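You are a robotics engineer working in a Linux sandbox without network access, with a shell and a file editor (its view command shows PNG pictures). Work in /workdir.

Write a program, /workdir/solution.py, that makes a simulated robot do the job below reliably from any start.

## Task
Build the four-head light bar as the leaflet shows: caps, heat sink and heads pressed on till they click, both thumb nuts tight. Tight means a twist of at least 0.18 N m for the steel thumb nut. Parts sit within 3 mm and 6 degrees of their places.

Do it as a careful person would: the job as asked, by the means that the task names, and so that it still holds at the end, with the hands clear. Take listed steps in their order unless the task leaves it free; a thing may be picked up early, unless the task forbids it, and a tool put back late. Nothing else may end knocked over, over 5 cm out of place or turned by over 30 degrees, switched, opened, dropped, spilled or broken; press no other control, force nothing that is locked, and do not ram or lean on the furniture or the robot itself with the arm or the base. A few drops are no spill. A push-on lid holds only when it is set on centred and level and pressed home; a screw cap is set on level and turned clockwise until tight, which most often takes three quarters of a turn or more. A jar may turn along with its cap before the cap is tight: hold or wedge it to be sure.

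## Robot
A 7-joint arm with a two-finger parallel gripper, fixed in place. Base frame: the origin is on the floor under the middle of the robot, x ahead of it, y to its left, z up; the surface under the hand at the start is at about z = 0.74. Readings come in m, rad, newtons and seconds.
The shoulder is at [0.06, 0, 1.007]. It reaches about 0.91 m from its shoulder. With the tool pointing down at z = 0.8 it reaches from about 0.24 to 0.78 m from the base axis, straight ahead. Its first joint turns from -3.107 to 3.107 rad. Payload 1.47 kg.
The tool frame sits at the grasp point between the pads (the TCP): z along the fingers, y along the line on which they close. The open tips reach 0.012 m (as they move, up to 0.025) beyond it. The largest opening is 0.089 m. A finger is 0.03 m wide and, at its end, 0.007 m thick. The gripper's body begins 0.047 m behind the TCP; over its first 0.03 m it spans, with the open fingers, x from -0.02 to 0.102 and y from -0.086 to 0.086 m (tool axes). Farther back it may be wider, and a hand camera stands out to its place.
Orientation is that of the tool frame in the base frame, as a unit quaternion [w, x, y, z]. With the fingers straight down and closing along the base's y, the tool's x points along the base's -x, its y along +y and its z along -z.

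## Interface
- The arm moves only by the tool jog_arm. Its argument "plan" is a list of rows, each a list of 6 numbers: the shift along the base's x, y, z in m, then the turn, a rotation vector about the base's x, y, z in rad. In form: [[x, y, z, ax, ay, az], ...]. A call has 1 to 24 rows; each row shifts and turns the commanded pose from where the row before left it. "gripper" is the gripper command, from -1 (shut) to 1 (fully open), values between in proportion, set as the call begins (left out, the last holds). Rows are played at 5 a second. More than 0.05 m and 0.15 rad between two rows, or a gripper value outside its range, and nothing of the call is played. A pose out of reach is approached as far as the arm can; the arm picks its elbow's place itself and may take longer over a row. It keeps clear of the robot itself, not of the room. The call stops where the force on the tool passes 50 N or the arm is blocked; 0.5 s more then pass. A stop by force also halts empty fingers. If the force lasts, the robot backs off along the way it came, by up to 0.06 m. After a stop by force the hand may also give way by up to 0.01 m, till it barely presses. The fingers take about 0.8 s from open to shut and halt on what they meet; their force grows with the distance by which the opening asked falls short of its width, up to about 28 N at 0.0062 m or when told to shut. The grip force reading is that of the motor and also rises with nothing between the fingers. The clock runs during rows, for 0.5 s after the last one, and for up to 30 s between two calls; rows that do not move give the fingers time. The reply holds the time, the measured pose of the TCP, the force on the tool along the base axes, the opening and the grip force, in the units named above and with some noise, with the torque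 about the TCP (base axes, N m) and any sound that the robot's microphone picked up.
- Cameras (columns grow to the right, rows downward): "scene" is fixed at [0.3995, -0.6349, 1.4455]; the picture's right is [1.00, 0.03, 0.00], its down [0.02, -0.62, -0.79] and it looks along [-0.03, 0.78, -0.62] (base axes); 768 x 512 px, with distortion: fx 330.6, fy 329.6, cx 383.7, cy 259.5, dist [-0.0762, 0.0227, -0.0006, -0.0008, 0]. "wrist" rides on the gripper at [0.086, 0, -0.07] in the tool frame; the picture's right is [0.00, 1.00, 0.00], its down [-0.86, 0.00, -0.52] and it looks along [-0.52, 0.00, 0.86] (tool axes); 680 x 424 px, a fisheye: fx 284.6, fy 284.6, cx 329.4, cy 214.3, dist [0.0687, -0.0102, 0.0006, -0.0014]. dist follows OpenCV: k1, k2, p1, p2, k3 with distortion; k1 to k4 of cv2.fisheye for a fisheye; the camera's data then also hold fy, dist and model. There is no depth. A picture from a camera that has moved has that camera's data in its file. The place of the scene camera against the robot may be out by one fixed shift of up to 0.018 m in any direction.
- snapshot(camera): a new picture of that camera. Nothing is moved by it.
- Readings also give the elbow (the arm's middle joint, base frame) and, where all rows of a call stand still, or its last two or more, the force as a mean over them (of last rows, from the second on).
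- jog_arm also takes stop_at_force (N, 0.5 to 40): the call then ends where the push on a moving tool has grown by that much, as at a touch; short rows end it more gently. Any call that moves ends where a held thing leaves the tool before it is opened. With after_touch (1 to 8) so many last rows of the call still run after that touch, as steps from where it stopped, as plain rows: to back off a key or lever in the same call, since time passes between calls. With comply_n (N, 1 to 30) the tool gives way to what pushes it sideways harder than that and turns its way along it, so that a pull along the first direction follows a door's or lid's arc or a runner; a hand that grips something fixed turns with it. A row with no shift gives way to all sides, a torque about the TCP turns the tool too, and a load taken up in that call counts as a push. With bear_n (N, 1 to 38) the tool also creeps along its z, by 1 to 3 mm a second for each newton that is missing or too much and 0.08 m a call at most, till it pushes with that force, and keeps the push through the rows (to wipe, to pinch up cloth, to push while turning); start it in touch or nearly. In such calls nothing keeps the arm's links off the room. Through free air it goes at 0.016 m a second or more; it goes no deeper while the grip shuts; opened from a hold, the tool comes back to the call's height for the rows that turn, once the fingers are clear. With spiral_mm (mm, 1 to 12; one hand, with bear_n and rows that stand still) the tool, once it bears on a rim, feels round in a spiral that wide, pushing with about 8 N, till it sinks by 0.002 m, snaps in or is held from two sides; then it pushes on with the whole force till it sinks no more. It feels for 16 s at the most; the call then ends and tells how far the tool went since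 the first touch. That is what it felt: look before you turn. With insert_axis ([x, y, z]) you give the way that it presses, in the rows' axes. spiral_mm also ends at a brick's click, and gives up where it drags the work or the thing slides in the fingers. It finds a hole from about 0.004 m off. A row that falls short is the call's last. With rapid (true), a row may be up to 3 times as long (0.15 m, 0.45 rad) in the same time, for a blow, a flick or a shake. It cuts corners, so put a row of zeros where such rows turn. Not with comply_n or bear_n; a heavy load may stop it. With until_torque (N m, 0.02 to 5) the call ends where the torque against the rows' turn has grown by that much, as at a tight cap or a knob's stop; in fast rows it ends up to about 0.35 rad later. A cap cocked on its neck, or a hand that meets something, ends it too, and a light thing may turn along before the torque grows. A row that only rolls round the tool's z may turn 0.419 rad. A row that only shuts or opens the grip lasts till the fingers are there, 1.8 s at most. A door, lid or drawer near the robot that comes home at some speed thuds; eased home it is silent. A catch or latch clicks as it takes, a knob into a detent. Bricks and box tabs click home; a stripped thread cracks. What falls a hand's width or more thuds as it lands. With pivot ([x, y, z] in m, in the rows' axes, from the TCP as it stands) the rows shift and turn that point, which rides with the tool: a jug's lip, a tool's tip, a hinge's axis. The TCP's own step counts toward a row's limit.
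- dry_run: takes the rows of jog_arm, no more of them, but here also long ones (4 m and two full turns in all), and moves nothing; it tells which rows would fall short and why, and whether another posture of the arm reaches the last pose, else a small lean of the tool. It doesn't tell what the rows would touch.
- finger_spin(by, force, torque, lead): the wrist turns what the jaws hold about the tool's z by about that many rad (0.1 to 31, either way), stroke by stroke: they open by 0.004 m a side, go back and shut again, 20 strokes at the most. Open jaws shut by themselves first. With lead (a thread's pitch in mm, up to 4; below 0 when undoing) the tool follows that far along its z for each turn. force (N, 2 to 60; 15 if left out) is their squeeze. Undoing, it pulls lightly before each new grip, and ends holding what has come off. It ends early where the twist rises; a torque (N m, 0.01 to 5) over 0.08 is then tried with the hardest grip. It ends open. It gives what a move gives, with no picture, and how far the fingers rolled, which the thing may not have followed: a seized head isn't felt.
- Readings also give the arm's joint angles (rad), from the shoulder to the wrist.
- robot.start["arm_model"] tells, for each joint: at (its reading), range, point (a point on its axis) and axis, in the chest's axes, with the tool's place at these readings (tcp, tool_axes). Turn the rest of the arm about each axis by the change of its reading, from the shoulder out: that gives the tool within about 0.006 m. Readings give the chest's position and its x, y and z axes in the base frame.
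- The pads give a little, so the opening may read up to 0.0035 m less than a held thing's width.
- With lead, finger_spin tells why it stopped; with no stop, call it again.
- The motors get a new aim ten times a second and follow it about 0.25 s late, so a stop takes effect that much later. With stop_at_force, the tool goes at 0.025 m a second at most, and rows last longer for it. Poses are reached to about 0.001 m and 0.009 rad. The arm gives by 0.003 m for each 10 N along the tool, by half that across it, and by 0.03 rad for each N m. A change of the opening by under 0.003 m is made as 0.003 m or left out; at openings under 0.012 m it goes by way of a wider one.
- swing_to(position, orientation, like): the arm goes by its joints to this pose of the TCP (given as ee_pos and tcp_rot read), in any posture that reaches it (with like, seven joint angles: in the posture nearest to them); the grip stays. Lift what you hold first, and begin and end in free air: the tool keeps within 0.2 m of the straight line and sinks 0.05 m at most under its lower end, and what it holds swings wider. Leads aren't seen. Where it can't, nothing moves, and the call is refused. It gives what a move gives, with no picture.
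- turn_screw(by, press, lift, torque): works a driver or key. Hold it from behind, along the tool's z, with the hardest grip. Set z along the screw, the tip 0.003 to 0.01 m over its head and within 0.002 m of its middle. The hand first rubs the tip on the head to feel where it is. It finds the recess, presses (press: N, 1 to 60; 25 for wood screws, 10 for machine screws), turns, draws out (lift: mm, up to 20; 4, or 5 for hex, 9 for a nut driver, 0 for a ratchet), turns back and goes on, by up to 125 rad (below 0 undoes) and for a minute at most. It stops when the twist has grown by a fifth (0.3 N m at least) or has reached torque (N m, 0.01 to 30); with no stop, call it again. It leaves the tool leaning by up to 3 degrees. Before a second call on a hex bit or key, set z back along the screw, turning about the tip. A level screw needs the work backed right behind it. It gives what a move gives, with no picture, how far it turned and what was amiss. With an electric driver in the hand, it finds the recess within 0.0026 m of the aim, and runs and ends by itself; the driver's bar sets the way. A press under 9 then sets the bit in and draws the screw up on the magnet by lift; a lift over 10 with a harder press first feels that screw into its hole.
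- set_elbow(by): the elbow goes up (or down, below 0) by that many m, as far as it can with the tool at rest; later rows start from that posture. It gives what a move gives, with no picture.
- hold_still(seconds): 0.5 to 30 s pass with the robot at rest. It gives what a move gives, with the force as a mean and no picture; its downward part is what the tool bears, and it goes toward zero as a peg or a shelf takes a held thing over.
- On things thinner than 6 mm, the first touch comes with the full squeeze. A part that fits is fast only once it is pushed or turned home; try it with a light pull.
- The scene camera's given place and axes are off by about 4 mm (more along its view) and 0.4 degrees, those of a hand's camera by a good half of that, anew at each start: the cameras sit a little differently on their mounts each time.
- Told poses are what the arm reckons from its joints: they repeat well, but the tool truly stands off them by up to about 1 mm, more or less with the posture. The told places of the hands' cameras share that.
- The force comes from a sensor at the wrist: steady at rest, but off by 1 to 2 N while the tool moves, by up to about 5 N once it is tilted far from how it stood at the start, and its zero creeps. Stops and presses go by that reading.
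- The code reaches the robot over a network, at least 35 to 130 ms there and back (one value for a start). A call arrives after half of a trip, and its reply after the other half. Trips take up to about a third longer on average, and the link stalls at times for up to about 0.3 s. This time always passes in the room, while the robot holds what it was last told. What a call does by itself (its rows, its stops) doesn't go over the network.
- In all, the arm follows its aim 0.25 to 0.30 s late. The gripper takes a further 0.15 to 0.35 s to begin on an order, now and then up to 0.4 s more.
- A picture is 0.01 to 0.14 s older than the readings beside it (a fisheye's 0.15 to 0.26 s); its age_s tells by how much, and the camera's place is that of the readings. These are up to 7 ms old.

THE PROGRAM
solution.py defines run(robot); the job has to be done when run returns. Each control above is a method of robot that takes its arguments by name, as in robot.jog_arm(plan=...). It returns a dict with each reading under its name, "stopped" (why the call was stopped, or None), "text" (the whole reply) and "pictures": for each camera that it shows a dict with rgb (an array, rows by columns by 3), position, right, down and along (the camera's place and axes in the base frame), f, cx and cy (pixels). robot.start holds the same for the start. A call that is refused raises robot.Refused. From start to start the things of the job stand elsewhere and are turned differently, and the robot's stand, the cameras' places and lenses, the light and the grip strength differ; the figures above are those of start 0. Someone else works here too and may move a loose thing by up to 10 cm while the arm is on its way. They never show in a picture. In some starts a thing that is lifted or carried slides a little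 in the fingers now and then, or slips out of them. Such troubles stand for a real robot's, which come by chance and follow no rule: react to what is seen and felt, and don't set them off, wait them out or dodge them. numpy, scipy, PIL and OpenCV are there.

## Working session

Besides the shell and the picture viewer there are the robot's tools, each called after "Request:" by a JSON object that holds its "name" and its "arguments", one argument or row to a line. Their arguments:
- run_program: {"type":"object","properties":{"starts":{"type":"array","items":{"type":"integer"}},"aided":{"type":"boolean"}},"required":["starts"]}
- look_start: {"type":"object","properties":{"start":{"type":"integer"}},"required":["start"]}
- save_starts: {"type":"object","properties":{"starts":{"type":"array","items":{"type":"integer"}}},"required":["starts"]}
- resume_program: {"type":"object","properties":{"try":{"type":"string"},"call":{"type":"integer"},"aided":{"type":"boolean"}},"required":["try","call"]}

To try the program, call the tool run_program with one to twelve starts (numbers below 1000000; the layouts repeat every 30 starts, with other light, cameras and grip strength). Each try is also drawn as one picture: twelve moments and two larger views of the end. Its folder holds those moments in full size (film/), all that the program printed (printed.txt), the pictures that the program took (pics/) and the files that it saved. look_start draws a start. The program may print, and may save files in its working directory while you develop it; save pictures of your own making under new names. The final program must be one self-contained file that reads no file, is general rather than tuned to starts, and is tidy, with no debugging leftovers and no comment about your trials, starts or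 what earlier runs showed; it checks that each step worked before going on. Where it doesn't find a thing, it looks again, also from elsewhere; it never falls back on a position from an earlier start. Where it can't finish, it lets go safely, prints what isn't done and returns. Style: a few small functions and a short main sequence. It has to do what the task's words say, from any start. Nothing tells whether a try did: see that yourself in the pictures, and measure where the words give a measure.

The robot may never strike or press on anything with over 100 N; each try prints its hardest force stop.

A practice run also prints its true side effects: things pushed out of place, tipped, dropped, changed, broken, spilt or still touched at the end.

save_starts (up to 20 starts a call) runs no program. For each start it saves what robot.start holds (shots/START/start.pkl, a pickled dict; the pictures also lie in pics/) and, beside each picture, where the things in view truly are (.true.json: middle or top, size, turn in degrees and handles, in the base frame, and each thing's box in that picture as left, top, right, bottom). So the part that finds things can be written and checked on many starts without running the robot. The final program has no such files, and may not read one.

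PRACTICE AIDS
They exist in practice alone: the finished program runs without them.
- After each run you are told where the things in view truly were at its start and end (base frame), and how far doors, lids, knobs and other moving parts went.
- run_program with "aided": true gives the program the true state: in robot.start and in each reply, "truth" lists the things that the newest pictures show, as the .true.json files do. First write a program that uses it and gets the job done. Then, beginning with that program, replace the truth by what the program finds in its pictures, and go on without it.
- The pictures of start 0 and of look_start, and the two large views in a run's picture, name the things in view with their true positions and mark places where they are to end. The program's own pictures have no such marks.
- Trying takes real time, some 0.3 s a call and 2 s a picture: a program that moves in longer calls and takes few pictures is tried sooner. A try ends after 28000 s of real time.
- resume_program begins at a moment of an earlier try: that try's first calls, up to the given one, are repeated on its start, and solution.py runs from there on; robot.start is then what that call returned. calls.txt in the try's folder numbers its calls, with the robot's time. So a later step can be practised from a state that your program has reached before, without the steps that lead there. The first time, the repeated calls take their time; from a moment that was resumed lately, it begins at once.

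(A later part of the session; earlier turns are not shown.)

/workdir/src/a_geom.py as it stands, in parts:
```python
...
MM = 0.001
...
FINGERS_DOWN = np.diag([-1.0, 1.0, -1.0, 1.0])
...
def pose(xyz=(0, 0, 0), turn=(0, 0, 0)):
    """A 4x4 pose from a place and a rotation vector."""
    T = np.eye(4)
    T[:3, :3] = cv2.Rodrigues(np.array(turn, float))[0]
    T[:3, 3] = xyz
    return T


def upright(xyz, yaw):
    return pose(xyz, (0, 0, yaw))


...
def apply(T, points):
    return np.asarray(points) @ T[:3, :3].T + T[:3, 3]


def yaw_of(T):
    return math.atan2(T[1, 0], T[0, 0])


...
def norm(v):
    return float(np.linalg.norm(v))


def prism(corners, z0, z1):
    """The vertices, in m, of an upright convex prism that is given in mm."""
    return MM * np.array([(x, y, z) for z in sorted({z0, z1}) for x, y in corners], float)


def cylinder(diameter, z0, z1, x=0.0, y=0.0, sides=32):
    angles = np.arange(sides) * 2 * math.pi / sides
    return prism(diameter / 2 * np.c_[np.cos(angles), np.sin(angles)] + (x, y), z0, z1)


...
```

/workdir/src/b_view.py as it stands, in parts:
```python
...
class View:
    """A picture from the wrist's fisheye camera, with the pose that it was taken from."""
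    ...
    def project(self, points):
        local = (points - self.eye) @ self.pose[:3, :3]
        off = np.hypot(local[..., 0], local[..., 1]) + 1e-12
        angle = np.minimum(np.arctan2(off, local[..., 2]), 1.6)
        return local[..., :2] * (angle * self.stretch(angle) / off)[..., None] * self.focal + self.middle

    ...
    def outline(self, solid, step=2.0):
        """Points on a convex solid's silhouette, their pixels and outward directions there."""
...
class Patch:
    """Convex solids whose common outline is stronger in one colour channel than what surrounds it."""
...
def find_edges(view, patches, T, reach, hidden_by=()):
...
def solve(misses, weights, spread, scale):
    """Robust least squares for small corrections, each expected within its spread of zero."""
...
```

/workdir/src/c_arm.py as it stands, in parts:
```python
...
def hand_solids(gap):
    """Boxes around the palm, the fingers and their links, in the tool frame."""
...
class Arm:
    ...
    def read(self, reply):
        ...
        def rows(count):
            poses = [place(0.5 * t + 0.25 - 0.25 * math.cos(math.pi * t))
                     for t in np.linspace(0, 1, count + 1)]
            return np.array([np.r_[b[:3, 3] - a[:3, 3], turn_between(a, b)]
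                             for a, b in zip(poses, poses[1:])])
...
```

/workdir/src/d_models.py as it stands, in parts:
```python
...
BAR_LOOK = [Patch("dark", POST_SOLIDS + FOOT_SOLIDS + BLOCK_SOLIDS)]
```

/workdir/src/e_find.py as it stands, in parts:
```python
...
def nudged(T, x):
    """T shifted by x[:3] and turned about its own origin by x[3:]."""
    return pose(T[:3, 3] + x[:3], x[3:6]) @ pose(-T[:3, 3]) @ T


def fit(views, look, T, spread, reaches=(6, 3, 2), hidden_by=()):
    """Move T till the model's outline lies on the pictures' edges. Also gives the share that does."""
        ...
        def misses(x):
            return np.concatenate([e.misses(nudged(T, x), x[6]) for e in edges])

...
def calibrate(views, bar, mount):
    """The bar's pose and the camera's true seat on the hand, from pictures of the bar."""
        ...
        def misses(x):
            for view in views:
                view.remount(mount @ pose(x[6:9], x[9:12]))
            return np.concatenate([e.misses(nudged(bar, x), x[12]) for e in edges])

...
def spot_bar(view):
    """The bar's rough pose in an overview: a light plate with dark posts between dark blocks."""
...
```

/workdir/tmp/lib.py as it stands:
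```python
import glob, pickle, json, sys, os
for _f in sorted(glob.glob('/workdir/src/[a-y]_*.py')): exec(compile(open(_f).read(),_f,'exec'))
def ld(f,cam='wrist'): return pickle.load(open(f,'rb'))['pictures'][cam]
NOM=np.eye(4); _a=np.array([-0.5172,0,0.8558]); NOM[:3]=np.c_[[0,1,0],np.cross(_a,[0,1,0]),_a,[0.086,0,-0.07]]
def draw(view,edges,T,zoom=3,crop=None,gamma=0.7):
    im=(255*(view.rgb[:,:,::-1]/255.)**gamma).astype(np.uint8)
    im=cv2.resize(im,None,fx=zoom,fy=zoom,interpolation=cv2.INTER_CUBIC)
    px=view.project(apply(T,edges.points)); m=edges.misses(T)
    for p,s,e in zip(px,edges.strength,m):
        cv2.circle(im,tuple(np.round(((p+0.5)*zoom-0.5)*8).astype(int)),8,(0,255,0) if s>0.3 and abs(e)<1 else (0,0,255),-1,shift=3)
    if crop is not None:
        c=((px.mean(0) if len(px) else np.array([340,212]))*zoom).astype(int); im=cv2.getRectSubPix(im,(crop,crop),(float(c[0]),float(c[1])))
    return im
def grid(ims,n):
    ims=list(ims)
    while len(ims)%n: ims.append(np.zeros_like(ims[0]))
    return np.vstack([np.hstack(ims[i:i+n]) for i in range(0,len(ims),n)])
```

```bash
cd /workdir; head -36 runs/008_start21/printed.txt; cat > tmp/t2.py <<'E'
exec(open('tmp/lib.py').read())
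rec=pickle.load(open('runs/008_start21/rec.pkl','rb'))
views=[View(r['pic'],np.eye(4),[apply(r['tool'],s) for s in hand_solids(r['gap'])]) for r in rec]
bar,share=spot_bar(views[0]); print(bar[:3,3],yaw_of(bar),share)
bv=[v for v,r in zip(views,rec) if r['tag']=='bar']
bar,mount=calibrate(bv,bar,np.eye(4))
print(bar[:3,3],yaw_of(bar),mount[:3,3]*1e3,Rotation.from_matrix(mount[:3,:3]).as_rotvec()*1e3)
for v in bv:
    T,s=fit([v],BAR_LOOK,bar,[.003,.003,0,0,0,0.01],(2,2)); print(((T-bar)[:3,3]*1e3).round(2),round(s,2))
pickle.dump((bar,mount),open('tmp/cal21.pkl','wb'))
ims=[]
for i,r in enumerate(rec):
    im=cv2.resize(r['pic']['rgb'][:,:,::-1],None,fx=0.33,fy=0.33,interpolation=cv2.INTER_AREA).copy()
    cv2.putText(im,str(i),(5,20),0,0.7,(0,255,255),2)
    ims.append(im)
cv2.imwrite('tmp/l0.png',grid(ims,7))
E
python3 tmp/t2.py
```

```text
0 over 5.2 4.9 [ 0.   0.5  1.2  0.  -0.5  0. ] [ 0.019 -0.269 -0.017  1.841 -0.003  1.072  0.   ]
1 bar 11.1 10.1 [-0.08  0.39  0.92  0.04 -0.5   0.08] [ 5.000e-03 -4.610e-01 -1.050e-01  2.843e+00  2.000e-03  2.570e-01
 -1.060e-01]
2 bar 17.7 14.8 [-0.6   0.48  0.92  0.28 -0.41  0.6 ] [ 0.246 -0.185 -0.911  2.477  0.412  0.415 -1.03 ]
3 bar 24.1 19.4 [-0.51  0.52  0.92  0.   -0.    0.51] [ 0.234  0.286 -0.806  1.929  0.243  1.025 -0.681]
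4 bar 30.9 24.1 [-0.11  0.46  0.92 -0.    0.01  0.11] [ 0.541  0.019 -0.654  2.169  0.012  0.965 -0.122]
5 bar 37.9 30.4 [-0.28  0.44  0.92 -0.    0.    1.85] [ 0.431 -0.049 -0.705  2.232 -0.04   0.948 -1.82 ]
6 bar 46.3 40.2 [-0.4   0.46  0.92  0.   -0.01 -1.17] [ 0.279  0.03  -0.686  2.161  0.026  0.953  1.148]
7 bar 57.2 50.1 [-0.41  0.46  0.92  0.46  0.19  1.97] [-0.178  0.253 -0.466  1.909  0.518  1.36  -2.417]
8 bar 71.8 60.4 [-0.27  0.44  0.92 -0.48 -0.13 -1.29] [ 0.197 -0.044 -0.258  2.297 -0.637  0.965  1.894]
9 bar 85.0 71.6 [-0.11  0.42  0.92  0.15  0.14  2.31] [ 0.202  0.01  -0.384  2.145  0.157  1.14  -2.461]
10 bar 98.6 84.5 [-0.54  0.49  0.92 -0.18  0.09 -2.06] [ 0.291  0.269 -0.827  1.934  0.024  1.115  2.061]
11 board 108.5 94.3 [ 0.69  0.49  0.82 -0.15 -0.52 -0.29] [ 0.946  0.201 -0.375  2.416 -1.314  0.026  1.504]
12 board 115.6 99.5 [ 0.66  0.54  0.83  0.   -0.   -0.27] [ 0.764  0.393 -0.11   1.946  0.059  0.805  0.225]
13 board 123.5 106.4 [ 0.65  0.53  0.83 -0.    0.   -1.81] [ 0.956  0.382 -0.323  1.983  0.159  0.803  1.705]
14 board 130.1 111.1 [ 0.6   0.52  0.82  0.34 -0.07 -1.77] [ 0.717  0.37  -0.246  2.035  0.616  0.817  1.211]
15 board 139.3 121.3 [ 0.68  0.53  0.83 -0.01  0.    1.29] [ 0.635  0.377  0.049  1.967 -0.033  0.801 -1.271]
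16 board 145.6 126.0 [ 0.73  0.54  0.82 -0.32  0.12  1.24] [ 0.859  0.513 -0.016  1.773 -0.347  1.038 -0.923]
17 motor 154.2 132.2 [ 0.34  0.45  0.84  0.33 -0.43  0.66] [ 5.320e-01  2.000e-03 -2.300e-01  2.550e+00  1.148e+00  3.700e-01
 -1.742e+00]
18 motor 160.7 136.9 [0.38 0.47 0.82 0.   0.   0.61] [ 0.466  0.215 -0.091  2.229  0.037  0.703 -0.644]
19 motor 167.9 143.7 [ 0.4   0.47  0.82 -0.    0.   -0.98] [ 0.616  0.225 -0.216  2.22   0.066  0.707  0.932]
20 motor 172.8 148.3 [ 0.37  0.48  0.82  0.28  0.21 -0.94] [ 0.443  0.415 -0.204  1.925  0.379  1.091  0.597]
21 motor 181.2 158.5 [ 0.37  0.48  0.82  0.   -0.    2.2 ] [ 0.335  0.237  0.038  2.194 -0.01   0.707 -2.19 ]
22 motor 185.8 163.1 [ 0.41  0.47  0.82 -0.3  -0.19  2.16] [ 0.438  0.155  0.049  2.365 -0.651  0.543 -1.532]
23 nut 193.0 172.5 [ 0.42  0.35  0.82 -0.22 -0.49 -0.41] [-0.429 -0.394  0.897  3.007 -0.518 -0.112  1.03 ]
24 nut 197.8 177.4 [ 0.37  0.39  0.83  0.    0.   -0.37] [ 4.010e-01 -2.600e-02 -3.300e-02  2.506e+00  2.000e-03  6.650e-01
  3.720e-01]
25 nut 203.9 184.2 [ 0.36  0.38  0.83 -0.    0.   -1.93] [ 0.253 -0.054  0.106  2.539  0.007  0.658  1.93 ]
26 nut 208.8 188.8 [ 0.29  0.37  0.82  0.34 -0.09 -1.86] [ 0.351 -0.068 -0.195  2.608  0.585  0.634  1.248]
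27 nut 217.2 199.2 [ 0.4   0.39  0.83 -0.    0.    1.17] [ 0.593 -0.042 -0.195  2.524 -0.023  0.658 -1.154]
28 nut 224.4 203.9 [ 0.46  0.4   0.82 -0.31  0.16  1.11] [ 0.646  0.141 -0.051  2.307 -0.354  0.927 -0.731]
no posture
29 sleeve 234.4 210.7 [ 0.23  0.31  0.84  0.    0.   -0.22] [ 0.445 -0.321 -0.236  2.768 -0.112  0.689  0.304]
30 sleeve 242.6 217.5 [ 0.21  0.3   0.84 -0.    0.   -1.78] [ 0.15  -0.344  0.065  2.794  0.033  0.696  1.759]
31 sleeve 249.9 222.1 [ 0.11  0.3   0.83  0.34 -0.04 -1.68] [ 0.248 -0.321 -0.339  2.808  0.38   0.702  1.196]
[ 0.48415614 -0.14791615  0.74180377] -1.5733591862997767 0.858589768409729
[ 0.485333   -0.14992966  0.74098354] -1.5701233186519334 [-0.16204663 -0.0611117   0.96343632] [ 1.4634763   2.50871046 -3.83874242]
[ 0.02 -0.22 -0.  ] 0.9
[-0.13  0.8  -0.  ] 0.95
[ 0.06  0.19 -0.  ] 0.92
[ 0.09 -0.38 -0.  ] 0.86
[-0.12 -0.02 -0.  ] 0.92
[-0.09 -0.09  0.  ] 0.96
[-0.11 -0.02  0.  ] 0.99
[ 0.15 -0.32  0.  ] 0.99
[-0.03 -0.08  0.  ] 0.97
[0.38 0.59 0.  ] 0.86
```

View /workdir/tmp/l0.png

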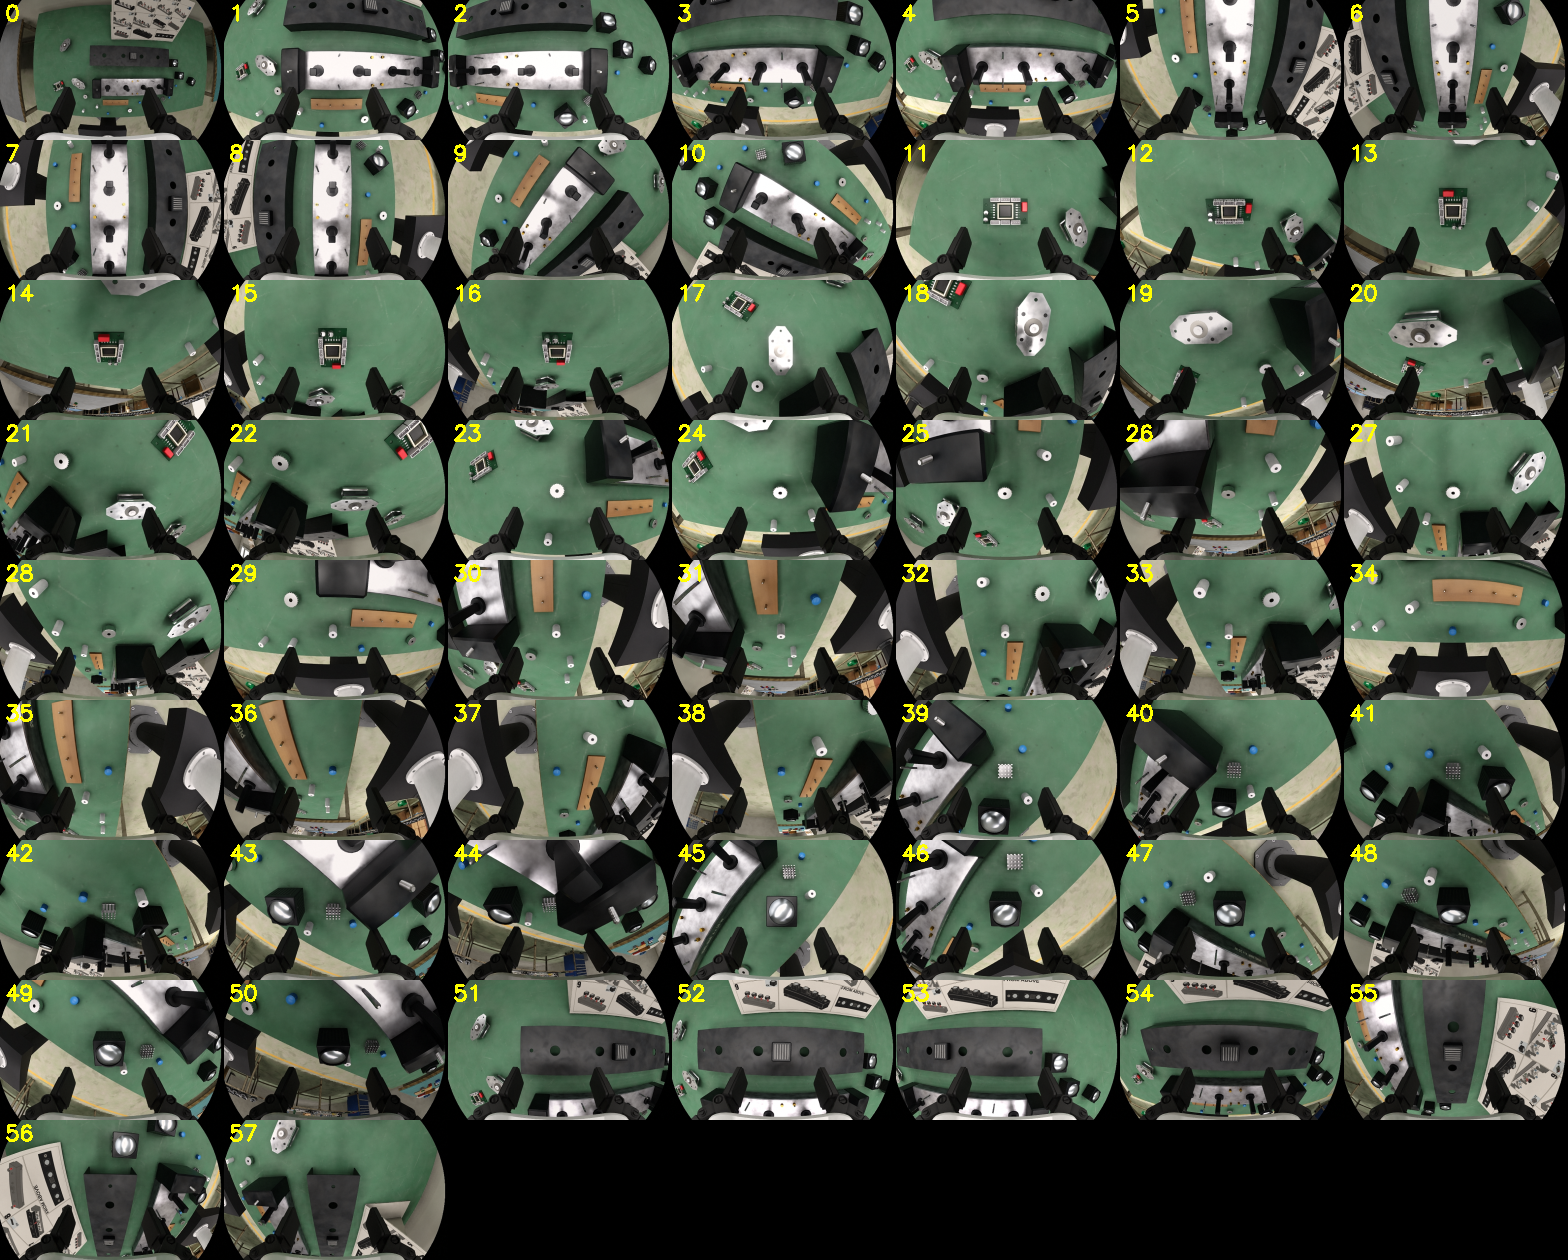

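```bash
cd /workdir; cat >> tmp/lib.py <<'E'
def load_views(path,mount=np.eye(4)):
    rec=pickle.load(open(path,'rb'))
    return rec,[View(r['pic'],mount,[apply(r['tool'],s) for s in hand_solids(r['gap'])]) for r in rec]
def ortho(view,T,z,half=(55,55),ppm=5,gamma=0.7,step=10):
    """T-frame plane at height z(mm); x right, y up"""
    xs=np.arange(-half[0],half[0],1/ppm); ys=np.arange(half[1],-half[1],-1/ppm)
    X,Y=np.meshgrid(xs,ys); P=apply(T,np.stack([X,Y,0*X+z],-1)*MM)
    m=view.project(P).astype(np.float32)
    im=cv2.remap(view.rgb[:,:,::-1].copy(),m,None,cv2.INTER_CUBIC)
    im=(255*(im/255.)**gamma).astype(np.uint8)
    if step:
      for x in range(-500,501,step):
        for y in range(-500,501,step):
            if abs(x)<half[0] and abs(y)<half[1]:
                cv2.drawMarker(im,(int(round((x+half[0])*ppm)),int(round((half[1]-y)*ppm))),(255,0,255) if x and y else (0,255,255),0,5,1)
    return im
def zoom(view,P,half=60,k=5,gamma=0.7,solids=(),color=(0,255,255)):
    c=np.round(view.project(np.array(P))).astype(int)
    im=cv2.getRectSubPix(view.rgb[:,:,::-1].copy(),(2*half+1,2*half+1),(float(c[0]),float(c[1])))
    im=cv2.resize((255*(im/255.)**gamma).astype(np.uint8),None,fx=k,fy=k,interpolation=cv2.INTER_CUBIC)
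    for s in solids:
        px=view.outline(s)[1]; q=(px-c+half+0.5)*k-0.5
        cv2.polylines(im,[np.round(q*8).astype(np.int32)],True,color,1,cv2.LINE_AA,shift=3)
    return im
E
cat > tmp/t3.py <<'E'
exec(open('tmp/lib.py').read())
bar,mount=pickle.load(open('tmp/cal21.pkl','rb'))
rec,V=load_views('runs/008_start21/rec.pkl',mount)
cv2.imwrite('tmp/l0.png',grid([zoom(V[i],(0.476,0.327,0.746),80,3) for i in range(11,17)]+[zoom(V[i],(0.476,0.327,0.746),80,3) for i in (21,22,18)],3))
T=upright((0.476,0.327,0.741),math.radians(-157))
cv2.imwrite('tmp/l1.png',grid([ortho(V[11],T,z,(40,55),7) for z in (2,10)],2))
E
python3 tmp/t3.py
```

```text
(no output)
```

View /workdir/tmp/l0.png

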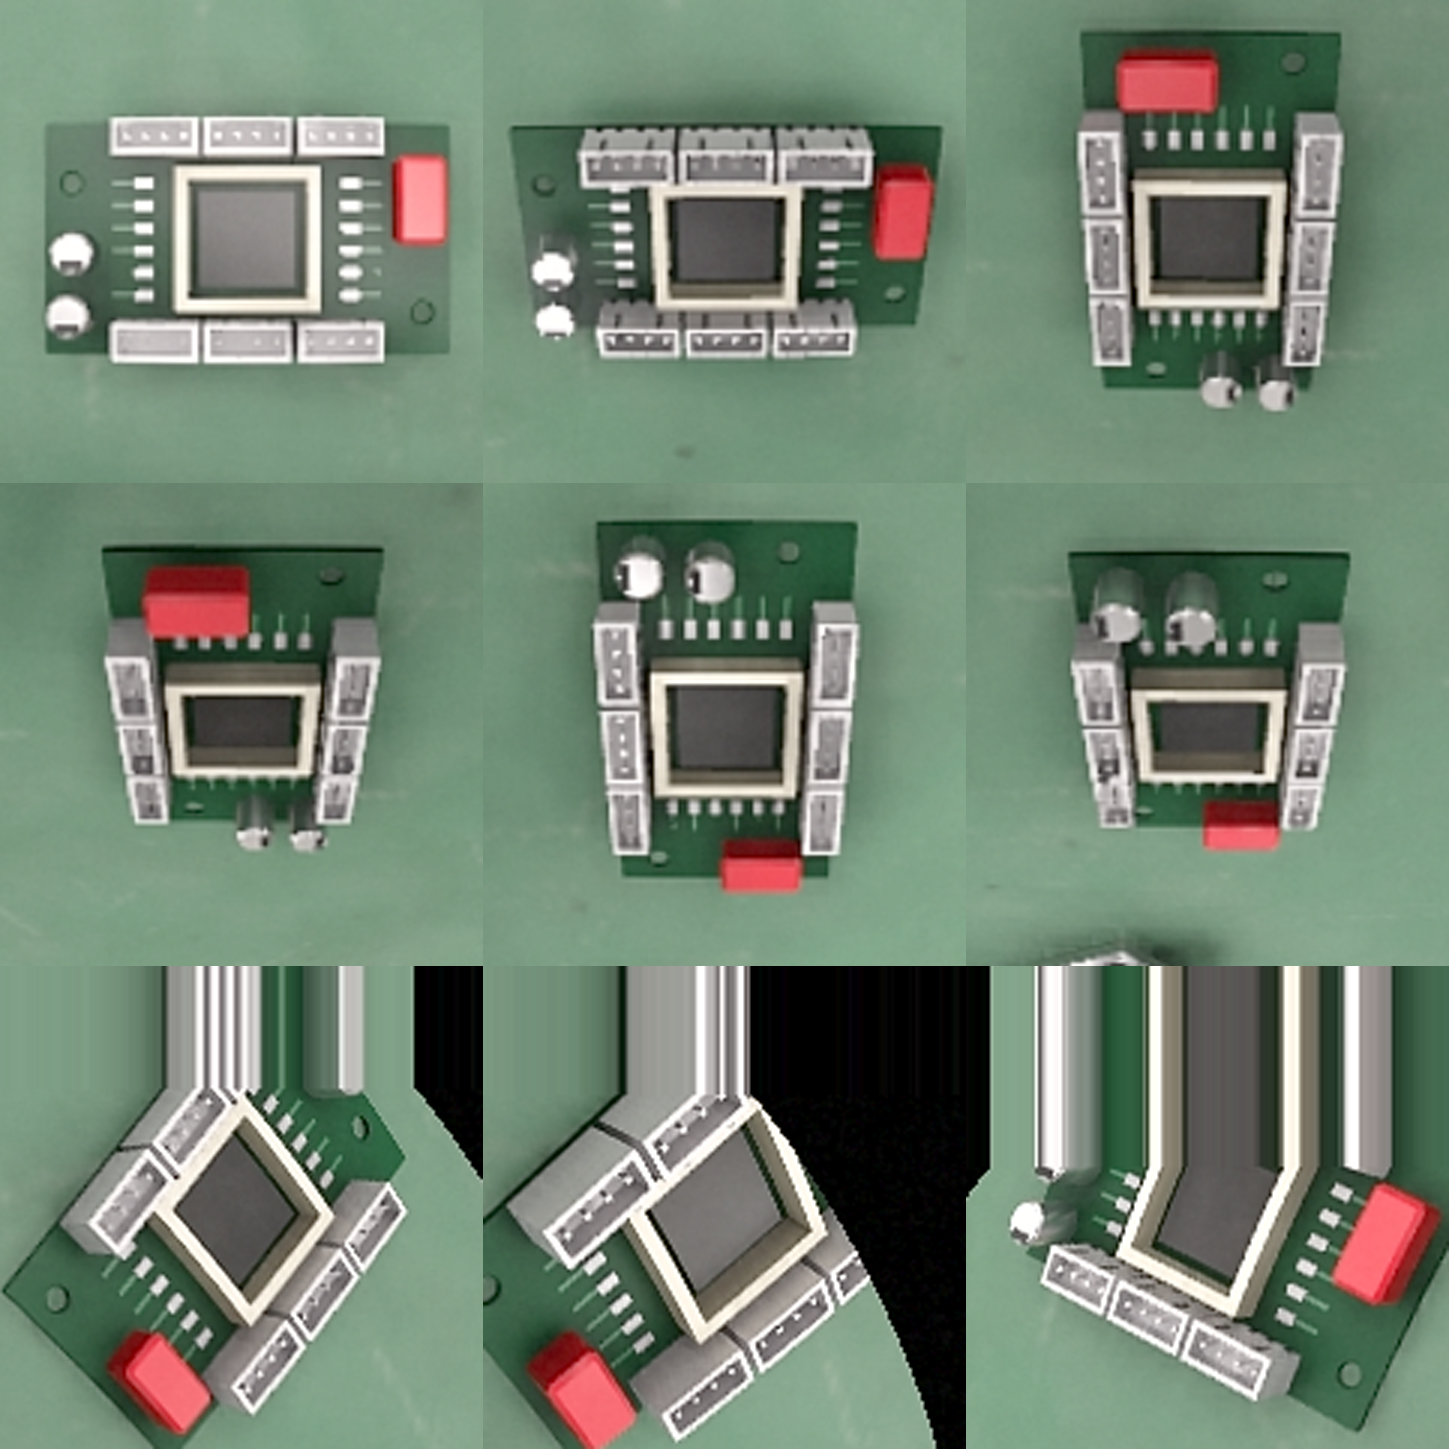

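View /workdir/tmp/l1.png

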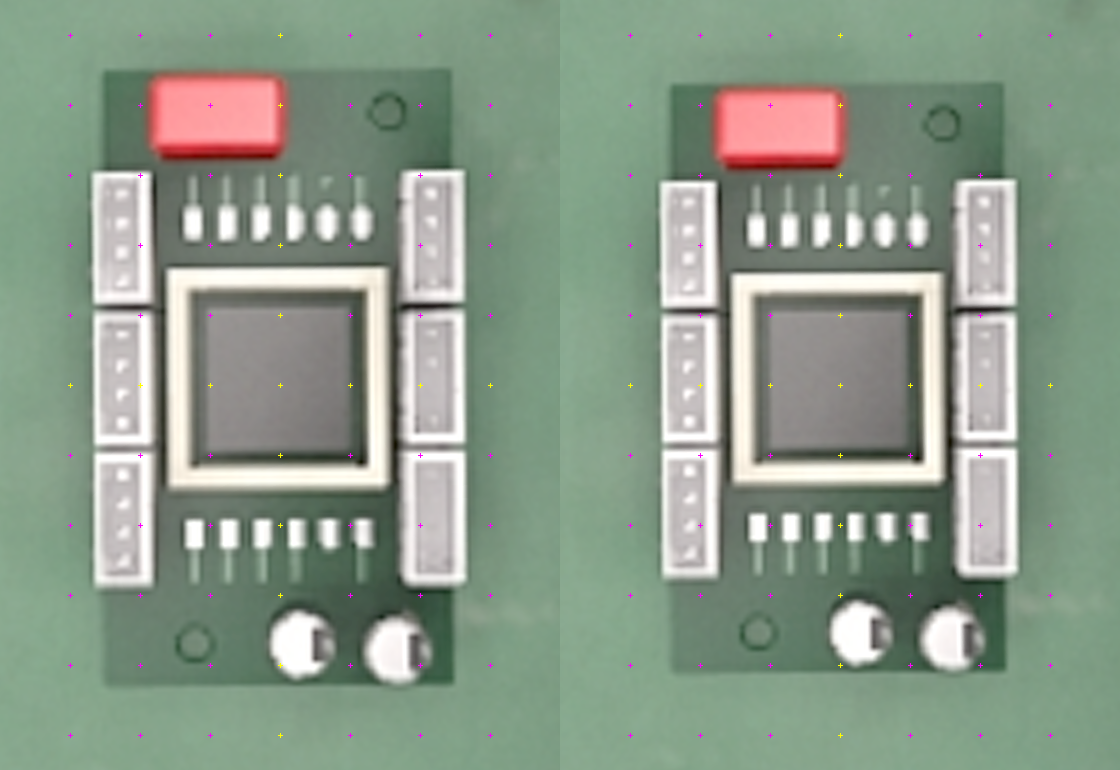

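```bash
cd /workdir; cat > tmp/t3.py <<'E'
exec(open('tmp/lib.py').read())
bar,mount=pickle.load(open('tmp/cal21.pkl','rb'))
rec,V=load_views('runs/008_start21/rec.pkl',mount)
M=(0.554,0.193,0.757)
cv2.imwrite('tmp/l0.png',grid([zoom(V[17],(0.5,0.179,0.76),110,2,1.0)]+[zoom(V[i],M,110,2,1.0) for i in (18,19,20,21,22,27,28,12)],3))
ims=[zoom(V[i],(0.418,0.142,0.748),40,3,0.9) for i in range(23,29)]
ims+=[zoom(V[i],(0.357,0.07,0.755),40,3,0.9) for i in (23,27,28,29,30,31)]
ims+=[zoom(V[i],(0.305,0.003,0.747),40,3,0.9) for i in (30,31,34,35,36,37)]
ims+=[zoom(V[i],(0.392,-0.367,0.75),40,3,0.9) for i in range(39,45)]
ims+=[cv2.resize(zoom(V[i],(0.352,-0.297,0.77),70,2,0.5),(243,243)) for i in range(45,51)]
cv2.imwrite('tmp/l1.png',grid(ims,6))
E
python3 tmp/t3.py
```

```text
(no output)
```

View /workdir/tmp/l0.png

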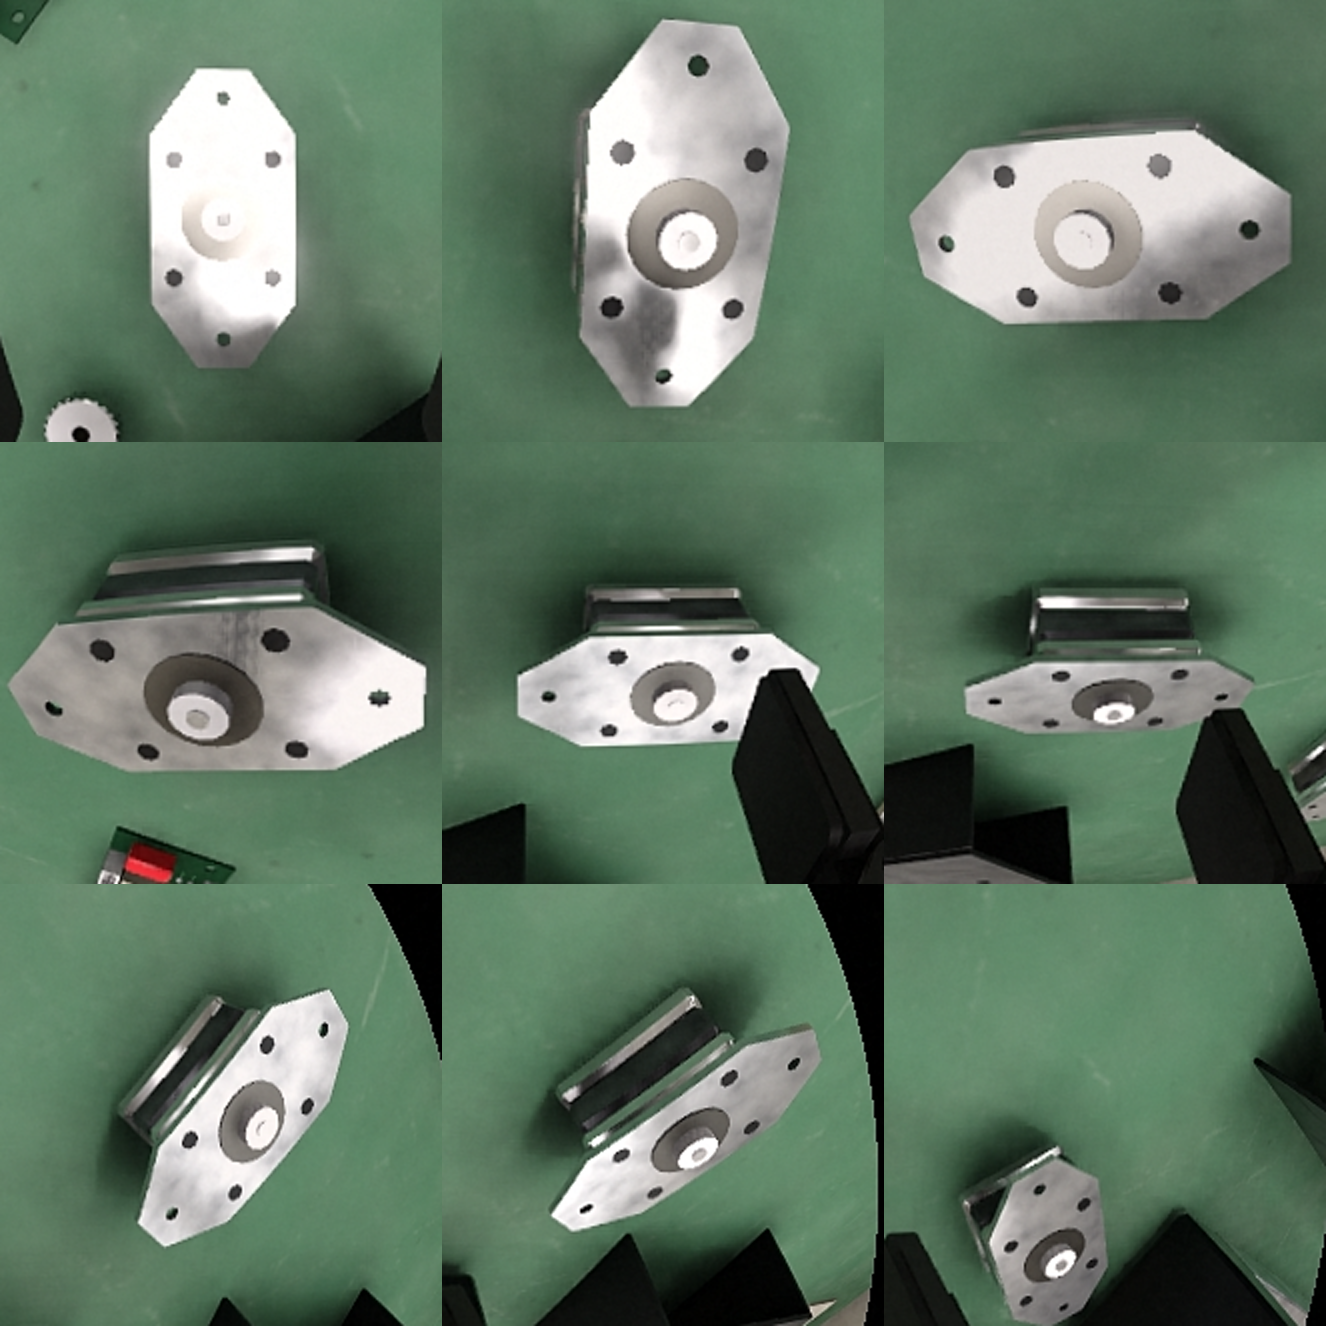

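View /workdir/tmp/l1.png

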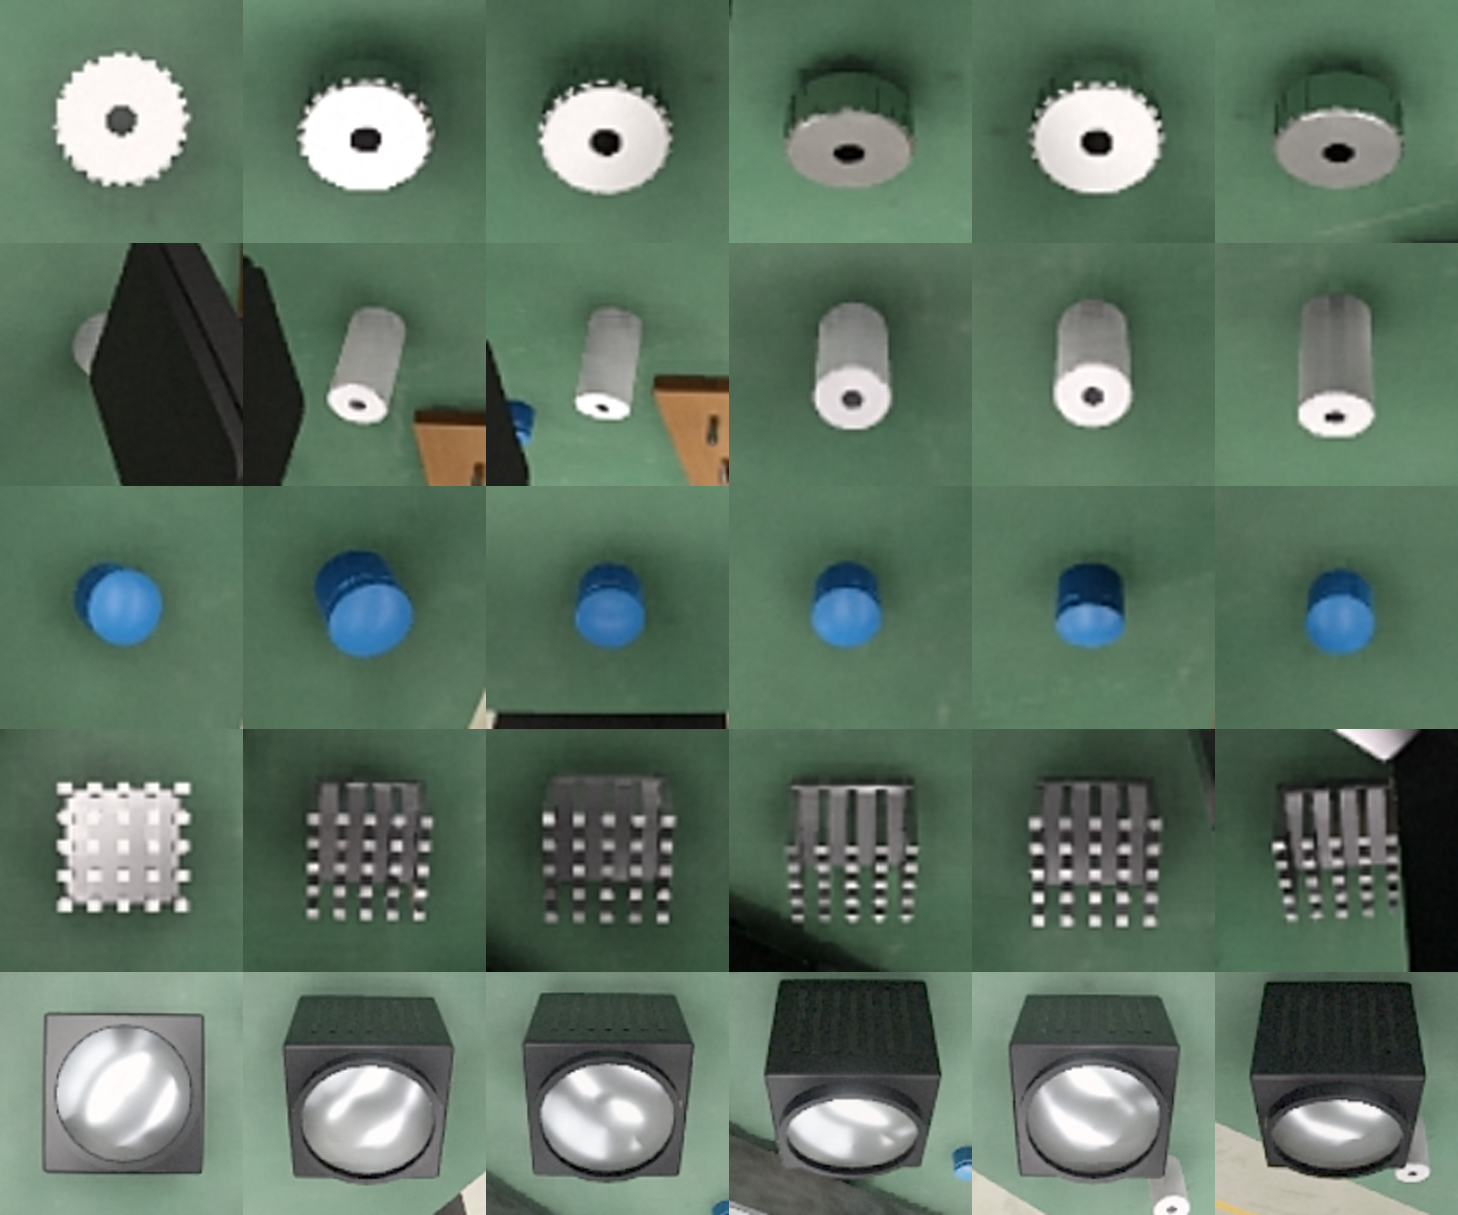

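```bash
cd /workdir; cat > tmp/pfit.py <<'E'
exec(open('tmp/lib.py').read())
def pfit(make,p0,groups,reaches=(4,3,2,2,2),sd=None,verbose=True,free_z=False):
    """make(p)->patches ; groups: list of (views,T)"""
    keys=list(p0); p=dict(p0); Ts=[g[1] for g in groups]; bloom=0
    for reach in reaches:
        J=[];r=[];w=[]
        looks=[make(p)]+[make({**p,k:p[k]+0.2}) for k in keys]
        for gi,((views,_),T) in enumerate(zip(groups,Ts)):
            for v in views:
                for pi,patch in enumerate(looks[0]):
                    e=find_edges(v,[patch],T,reach)
                    if not len(e.points): continue
                    m=e.misses(T); rows=np.zeros((len(m),len(keys)+3*len(groups)+1))
                    # owner solid & interpolation: nearest segment between vertices
                    S0=np.vstack(patch.solids); 
                    pairs=[]; off=0
                    for s in patch.solids:
                        n=len(s); 
                        px=v.outline(apply(T,s))[0]
                        rel=apply(T,s)-v.eye; axes=FINGERS_DOWN[:3,:3] if rel[:,2].max()<-0.02 else v.pose[:3,:3]
                        loc=rel@axes; h=cv2.convexHull((loc[:,:2]/loc[:,2:]).astype(np.float32),returnPoints=False)[:,0]
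                        pairs+=[(a+off,b+off) for a,b in zip(h,np.roll(h,-1))]; off+=n
                    pairs=np.array(pairs); A=S0[pairs[:,0]];B=S0[pairs[:,1]]
                    t=np.clip(((e.points[:,None]-A)*(B-A)).sum(-1)/((B-A)**2).sum(-1),0,1)
                    d=np.linalg.norm(A+t[...,None]*(B-A)-e.points[:,None],axis=-1); j=d.argmin(1); t=t[np.arange(len(j)),j][:,None]
                    for ki in range(len(keys)):
                        D=np.vstack(looks[ki+1][pi].solids)-S0
                        dp=D[pairs[j,0]]*(1-t)+D[pairs[j,1]]*t
                        rows[:,ki]=(((v.project(apply(T,e.points+dp))-e.pixels)*e.outward).sum(1)-m)/0.2
                    for a,x in enumerate(([1e-4,0,0,0,0,0],[0,1e-4,0,0,0,0],[0,0,0,0,0,1e-3])):
                        rows[:,len(keys)+3*gi+a]=(e.misses(nudged(T,np.array(x)))-m)/0.1
                    rows[:,-1]=e.bloom
                    J.append(rows);r.append(m);w.append(e.strength)
        J=np.vstack(J);r=np.concatenate(r);w=np.concatenate(w); x=np.zeros(J.shape[1])
        for _ in range(10):
            ww=w/(1+((r+J@x)/max(0.8,reach/2))**2)**2
            H=J.T*ww@J+np.diag([0.3]*(len(x)-1)+[300]); x=np.linalg.solve(H,-J.T*ww@r)
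        for ki,k in enumerate(keys): p[k]+=x[ki]
        for gi in range(len(Ts)):
            a,b,c=x[len(keys)+3*gi:][:3]; Ts[gi]=nudged(Ts[gi],np.array([a*1e-3,b*1e-3,0,0,0,c*1e-2]))
    if verbose: print({k:round(float(v),2) for k,v in p.items()},'bloom',round(x[-1],2),'share',round(float(np.mean(w*(np.abs(r+J@x)<0.9))),2),[((T[:3,3]*1e3).round(1).tolist(),round(math.degrees(yaw_of(T)),1)) for T in Ts])
    return p,Ts
E
cat > tmp/t4.py <<'E'
exec(open('tmp/pfit.py').read())
bar,mount=pickle.load(open('tmp/cal21.pkl','rb'))
rec,V=load_views('runs/008_start21/rec.pkl',mount)
Z=bar[2,3]; R=math.radians
def at(x,y,yaw=0): return upright((x+0.001,y,Z),R(yaw))
def poly(pts,z0,z1): return prism(pts,z0,z1)
def octa(a,b,c,d): return [(a,c),(d,b),(-d,b),(-a,c),(-a,-c),(-d,-b),(d,-b),(a,-c)]
def rect(l,w,z0,z1,x=0,y=0): return prism([(x+sx*l/2,y+sy*w/2) for sx,sy in ((1,1),(-1,1),(-1,-1),(1,-1))],z0,z1)
ims=[]
def show(make,p,views,T,half=50,k=3):
    for v in views: ims.append(cv2.resize(zoom(v,T[:3,3]+[0,0,0.012],half,k,0.9,[apply(T,s) for q in make(p) for s in q.solids]),(300,300),interpolation=cv2.INTER_AREA))
mk=lambda p:[Patch('bright',[cylinder(p['d'],0,p['h'])]),Patch('dark',[cylinder(p['hole'],p['h'],p['h'])])]
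vs=[V[i] for i in (27,28,29,30,31,32,33)]
p,(T,)=pfit(mk,dict(d=15,h=27.5,hole=4),[(vs,at(0.357,0.07))]); show(mk,p,vs[2:],T,30,5)
mk=lambda p:[Patch('blue',[cylinder(p['d'],0,p['h'])])]
vs=[V[i] for i in (30,31,34,35,36,37,38)]
p,(T,)=pfit(mk,dict(d=14,h=13.5),[(vs,at(0.305,0.003))]); show(mk,p,vs[:5],T,30,5)
mk=lambda p:[Patch('grey',[cylinder(p['d'],p['h'],p['h'])]),Patch('dark',[cylinder(p['hole'],p['h'],p['h'])])]
vs=V[23:29]
p,(T,)=pfit(mk,dict(d=25,h=14.5,hole=6),[(vs,at(0.418,0.142))]); show(mk,p,vs[:5],T,30,5)
mk=lambda p:[Patch('bright',[poly(octa(p['a'],p['b'],p['c'],p['d']),p['h'],p['h'])]),
   Patch('dark',[cylinder(p['hole'],p['h'],p['h'],s*p['hx']) for s in (-1,1)]+[cylinder(p['sd'],p['sh'],p['sh'],s*p['sx'],t*p['sy']) for s in (-1,1) for t in (-1,1)]),
   Patch('bright',[cylinder(p['pd'],p['ph'],p['ph'])])]
vs=[V[i] for i in (18,19,20,21,22,27,28)]
p,Ts=pfit(mk,dict(a=46,b=22,c=8,d=26,h=25,hole=4,hx=37,sd=4.5,sh=25,sx=18,sy=15,pd=12,ph=34),[(vs,at(0.554,0.193,-122)),([V[17]],at(0.5,0.179,-123))],(6,4,3,2,2,2)); show(mk,p,vs[:5],Ts[0],100,2)
mk=lambda p:[Patch('grey',[rect(p['cw'],p['cl'],1.6,p['ch'],s*p['cx']) for s in (-1,1)]+[rect(p['f'],p['f'],1.6,p['fh'])]),
   Patch('dark',[rect(p['fi'],p['fi'],p['fh'],p['fh'])]),
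   Patch('red',[rect(p['rl'],p['rw'],1.6,p['rh'],p['rx'],p['ry'])]),
   Patch('dark',[rect(p['w'],p['l'],0,1.6)],[rect(10,58,1.6,12,s*21) for s in (-1,1)]+[rect(20,12,0,10,-8.5,37),rect(24,10,0,12,9.5,-36)])]
vs=V[11:17]
p,(T,)=pfit(mk,dict(cw=8,cl=57,ch=11.6,cx=21,f=30,fh=9,fi=24.5,rl=18,rw=10,rh=9,rx=-8.5,ry=37,w=50,l=88),[(vs,at(0.4752,0.327,-157))]); show(mk,p,vs[:5],T,80,2)
mk=lambda p:[Patch('bright',[rect(p['w'],p['w'],p['h'],p['h'],i*p['pitch'],j*p['pitch']) for i in range(-2,3) for j in range(-2,3)])]
vs=V[39:45]
p,(T,)=pfit(mk,dict(w=2.4,h=18,pitch=5.3),[(vs,at(0.392,-0.367,-137))],(3,2,2,2)); show(mk,p,vs[:5],T,30,5)
mk=lambda p:[Patch('grey',[rect(p['w'],p['l'],0,p['h']),cylinder(p['bd'],p['h'],p['bh'])]),Patch('bright',[cylinder(p['ld'],p['lh'],p['lh'])])]
vs=V[45:51]
p,(T,)=pfit(mk,dict(w=50,l=50,h=46,bd=46,bh=50,ld=40,lh=49),[(vs,at(0.352,-0.297,130))],(6,4,3,2,2)); show(mk,p,vs[:5],T,70,2)
cv2.imwrite('tmp/l0.png',grid(ims[:20],5)); cv2.imwrite('tmp/l1.png',grid(ims[20:],5))
E
python3 tmp/t4.py
```

```text
{'d': 14.88, 'h': 27.34, 'hole': 3.92} bloom -0.01 share 0.92 [([357.4, 69.4, 741.0], 1.6)]
{'d': 13.63, 'h': 11.84} bloom 0.0 share 0.95 [([305.9, 2.4, 741.0], 0.2)]
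{'d': 26.38, 'h': 14.65, 'hole': 6.13} bloom -0.0 share 0.46 [([418.6, 142.1, 741.0], 0.0)]
{'a': 46.09, 'b': 22.06, 'c': 7.97, 'd': 26.03, 'h': 30.05, 'hole': 4.17, 'hx': 37.01, 'sd': 5.29, 'sh': 30.16, 'sx': 18.02, 'sy': 14.98, 'pd': 12.98, 'ph': 34.82} bloom 0.02 share 0.95 [([555.0, 192.9, 741.0], -122.3), ([500.8, 179.3, 741.0], -122.3)]
{'cw': 7.96, 'cl': 55.54, 'ch': 12.52, 'cx': 20.96, 'f': 32.59, 'fh': 8.09, 'fi': 24.49, 'rl': 17.83, 'rw': 7.79, 'rh': 11.35, 'rx': -7.89, 'ry': 36.09, 'w': 49.84, 'l': 87.43} bloom -0.02 share 0.56 [([476.4, 326.3, 741.0], -156.8)]
{'w': 1.86, 'h': 17.1, 'pitch': 5.52} bloom 0.1 share 0.84 [([392.0, -367.6, 741.0], -136.9)]
{'w': 49.23, 'l': 49.28, 'h': 43.16, 'bd': 48.66, 'bh': 46.77, 'ld': 39.34, 'lh': 46.39} bloom -0.04 share 0.41 [([351.5, -297.3, 741.0], 129.7)]
```

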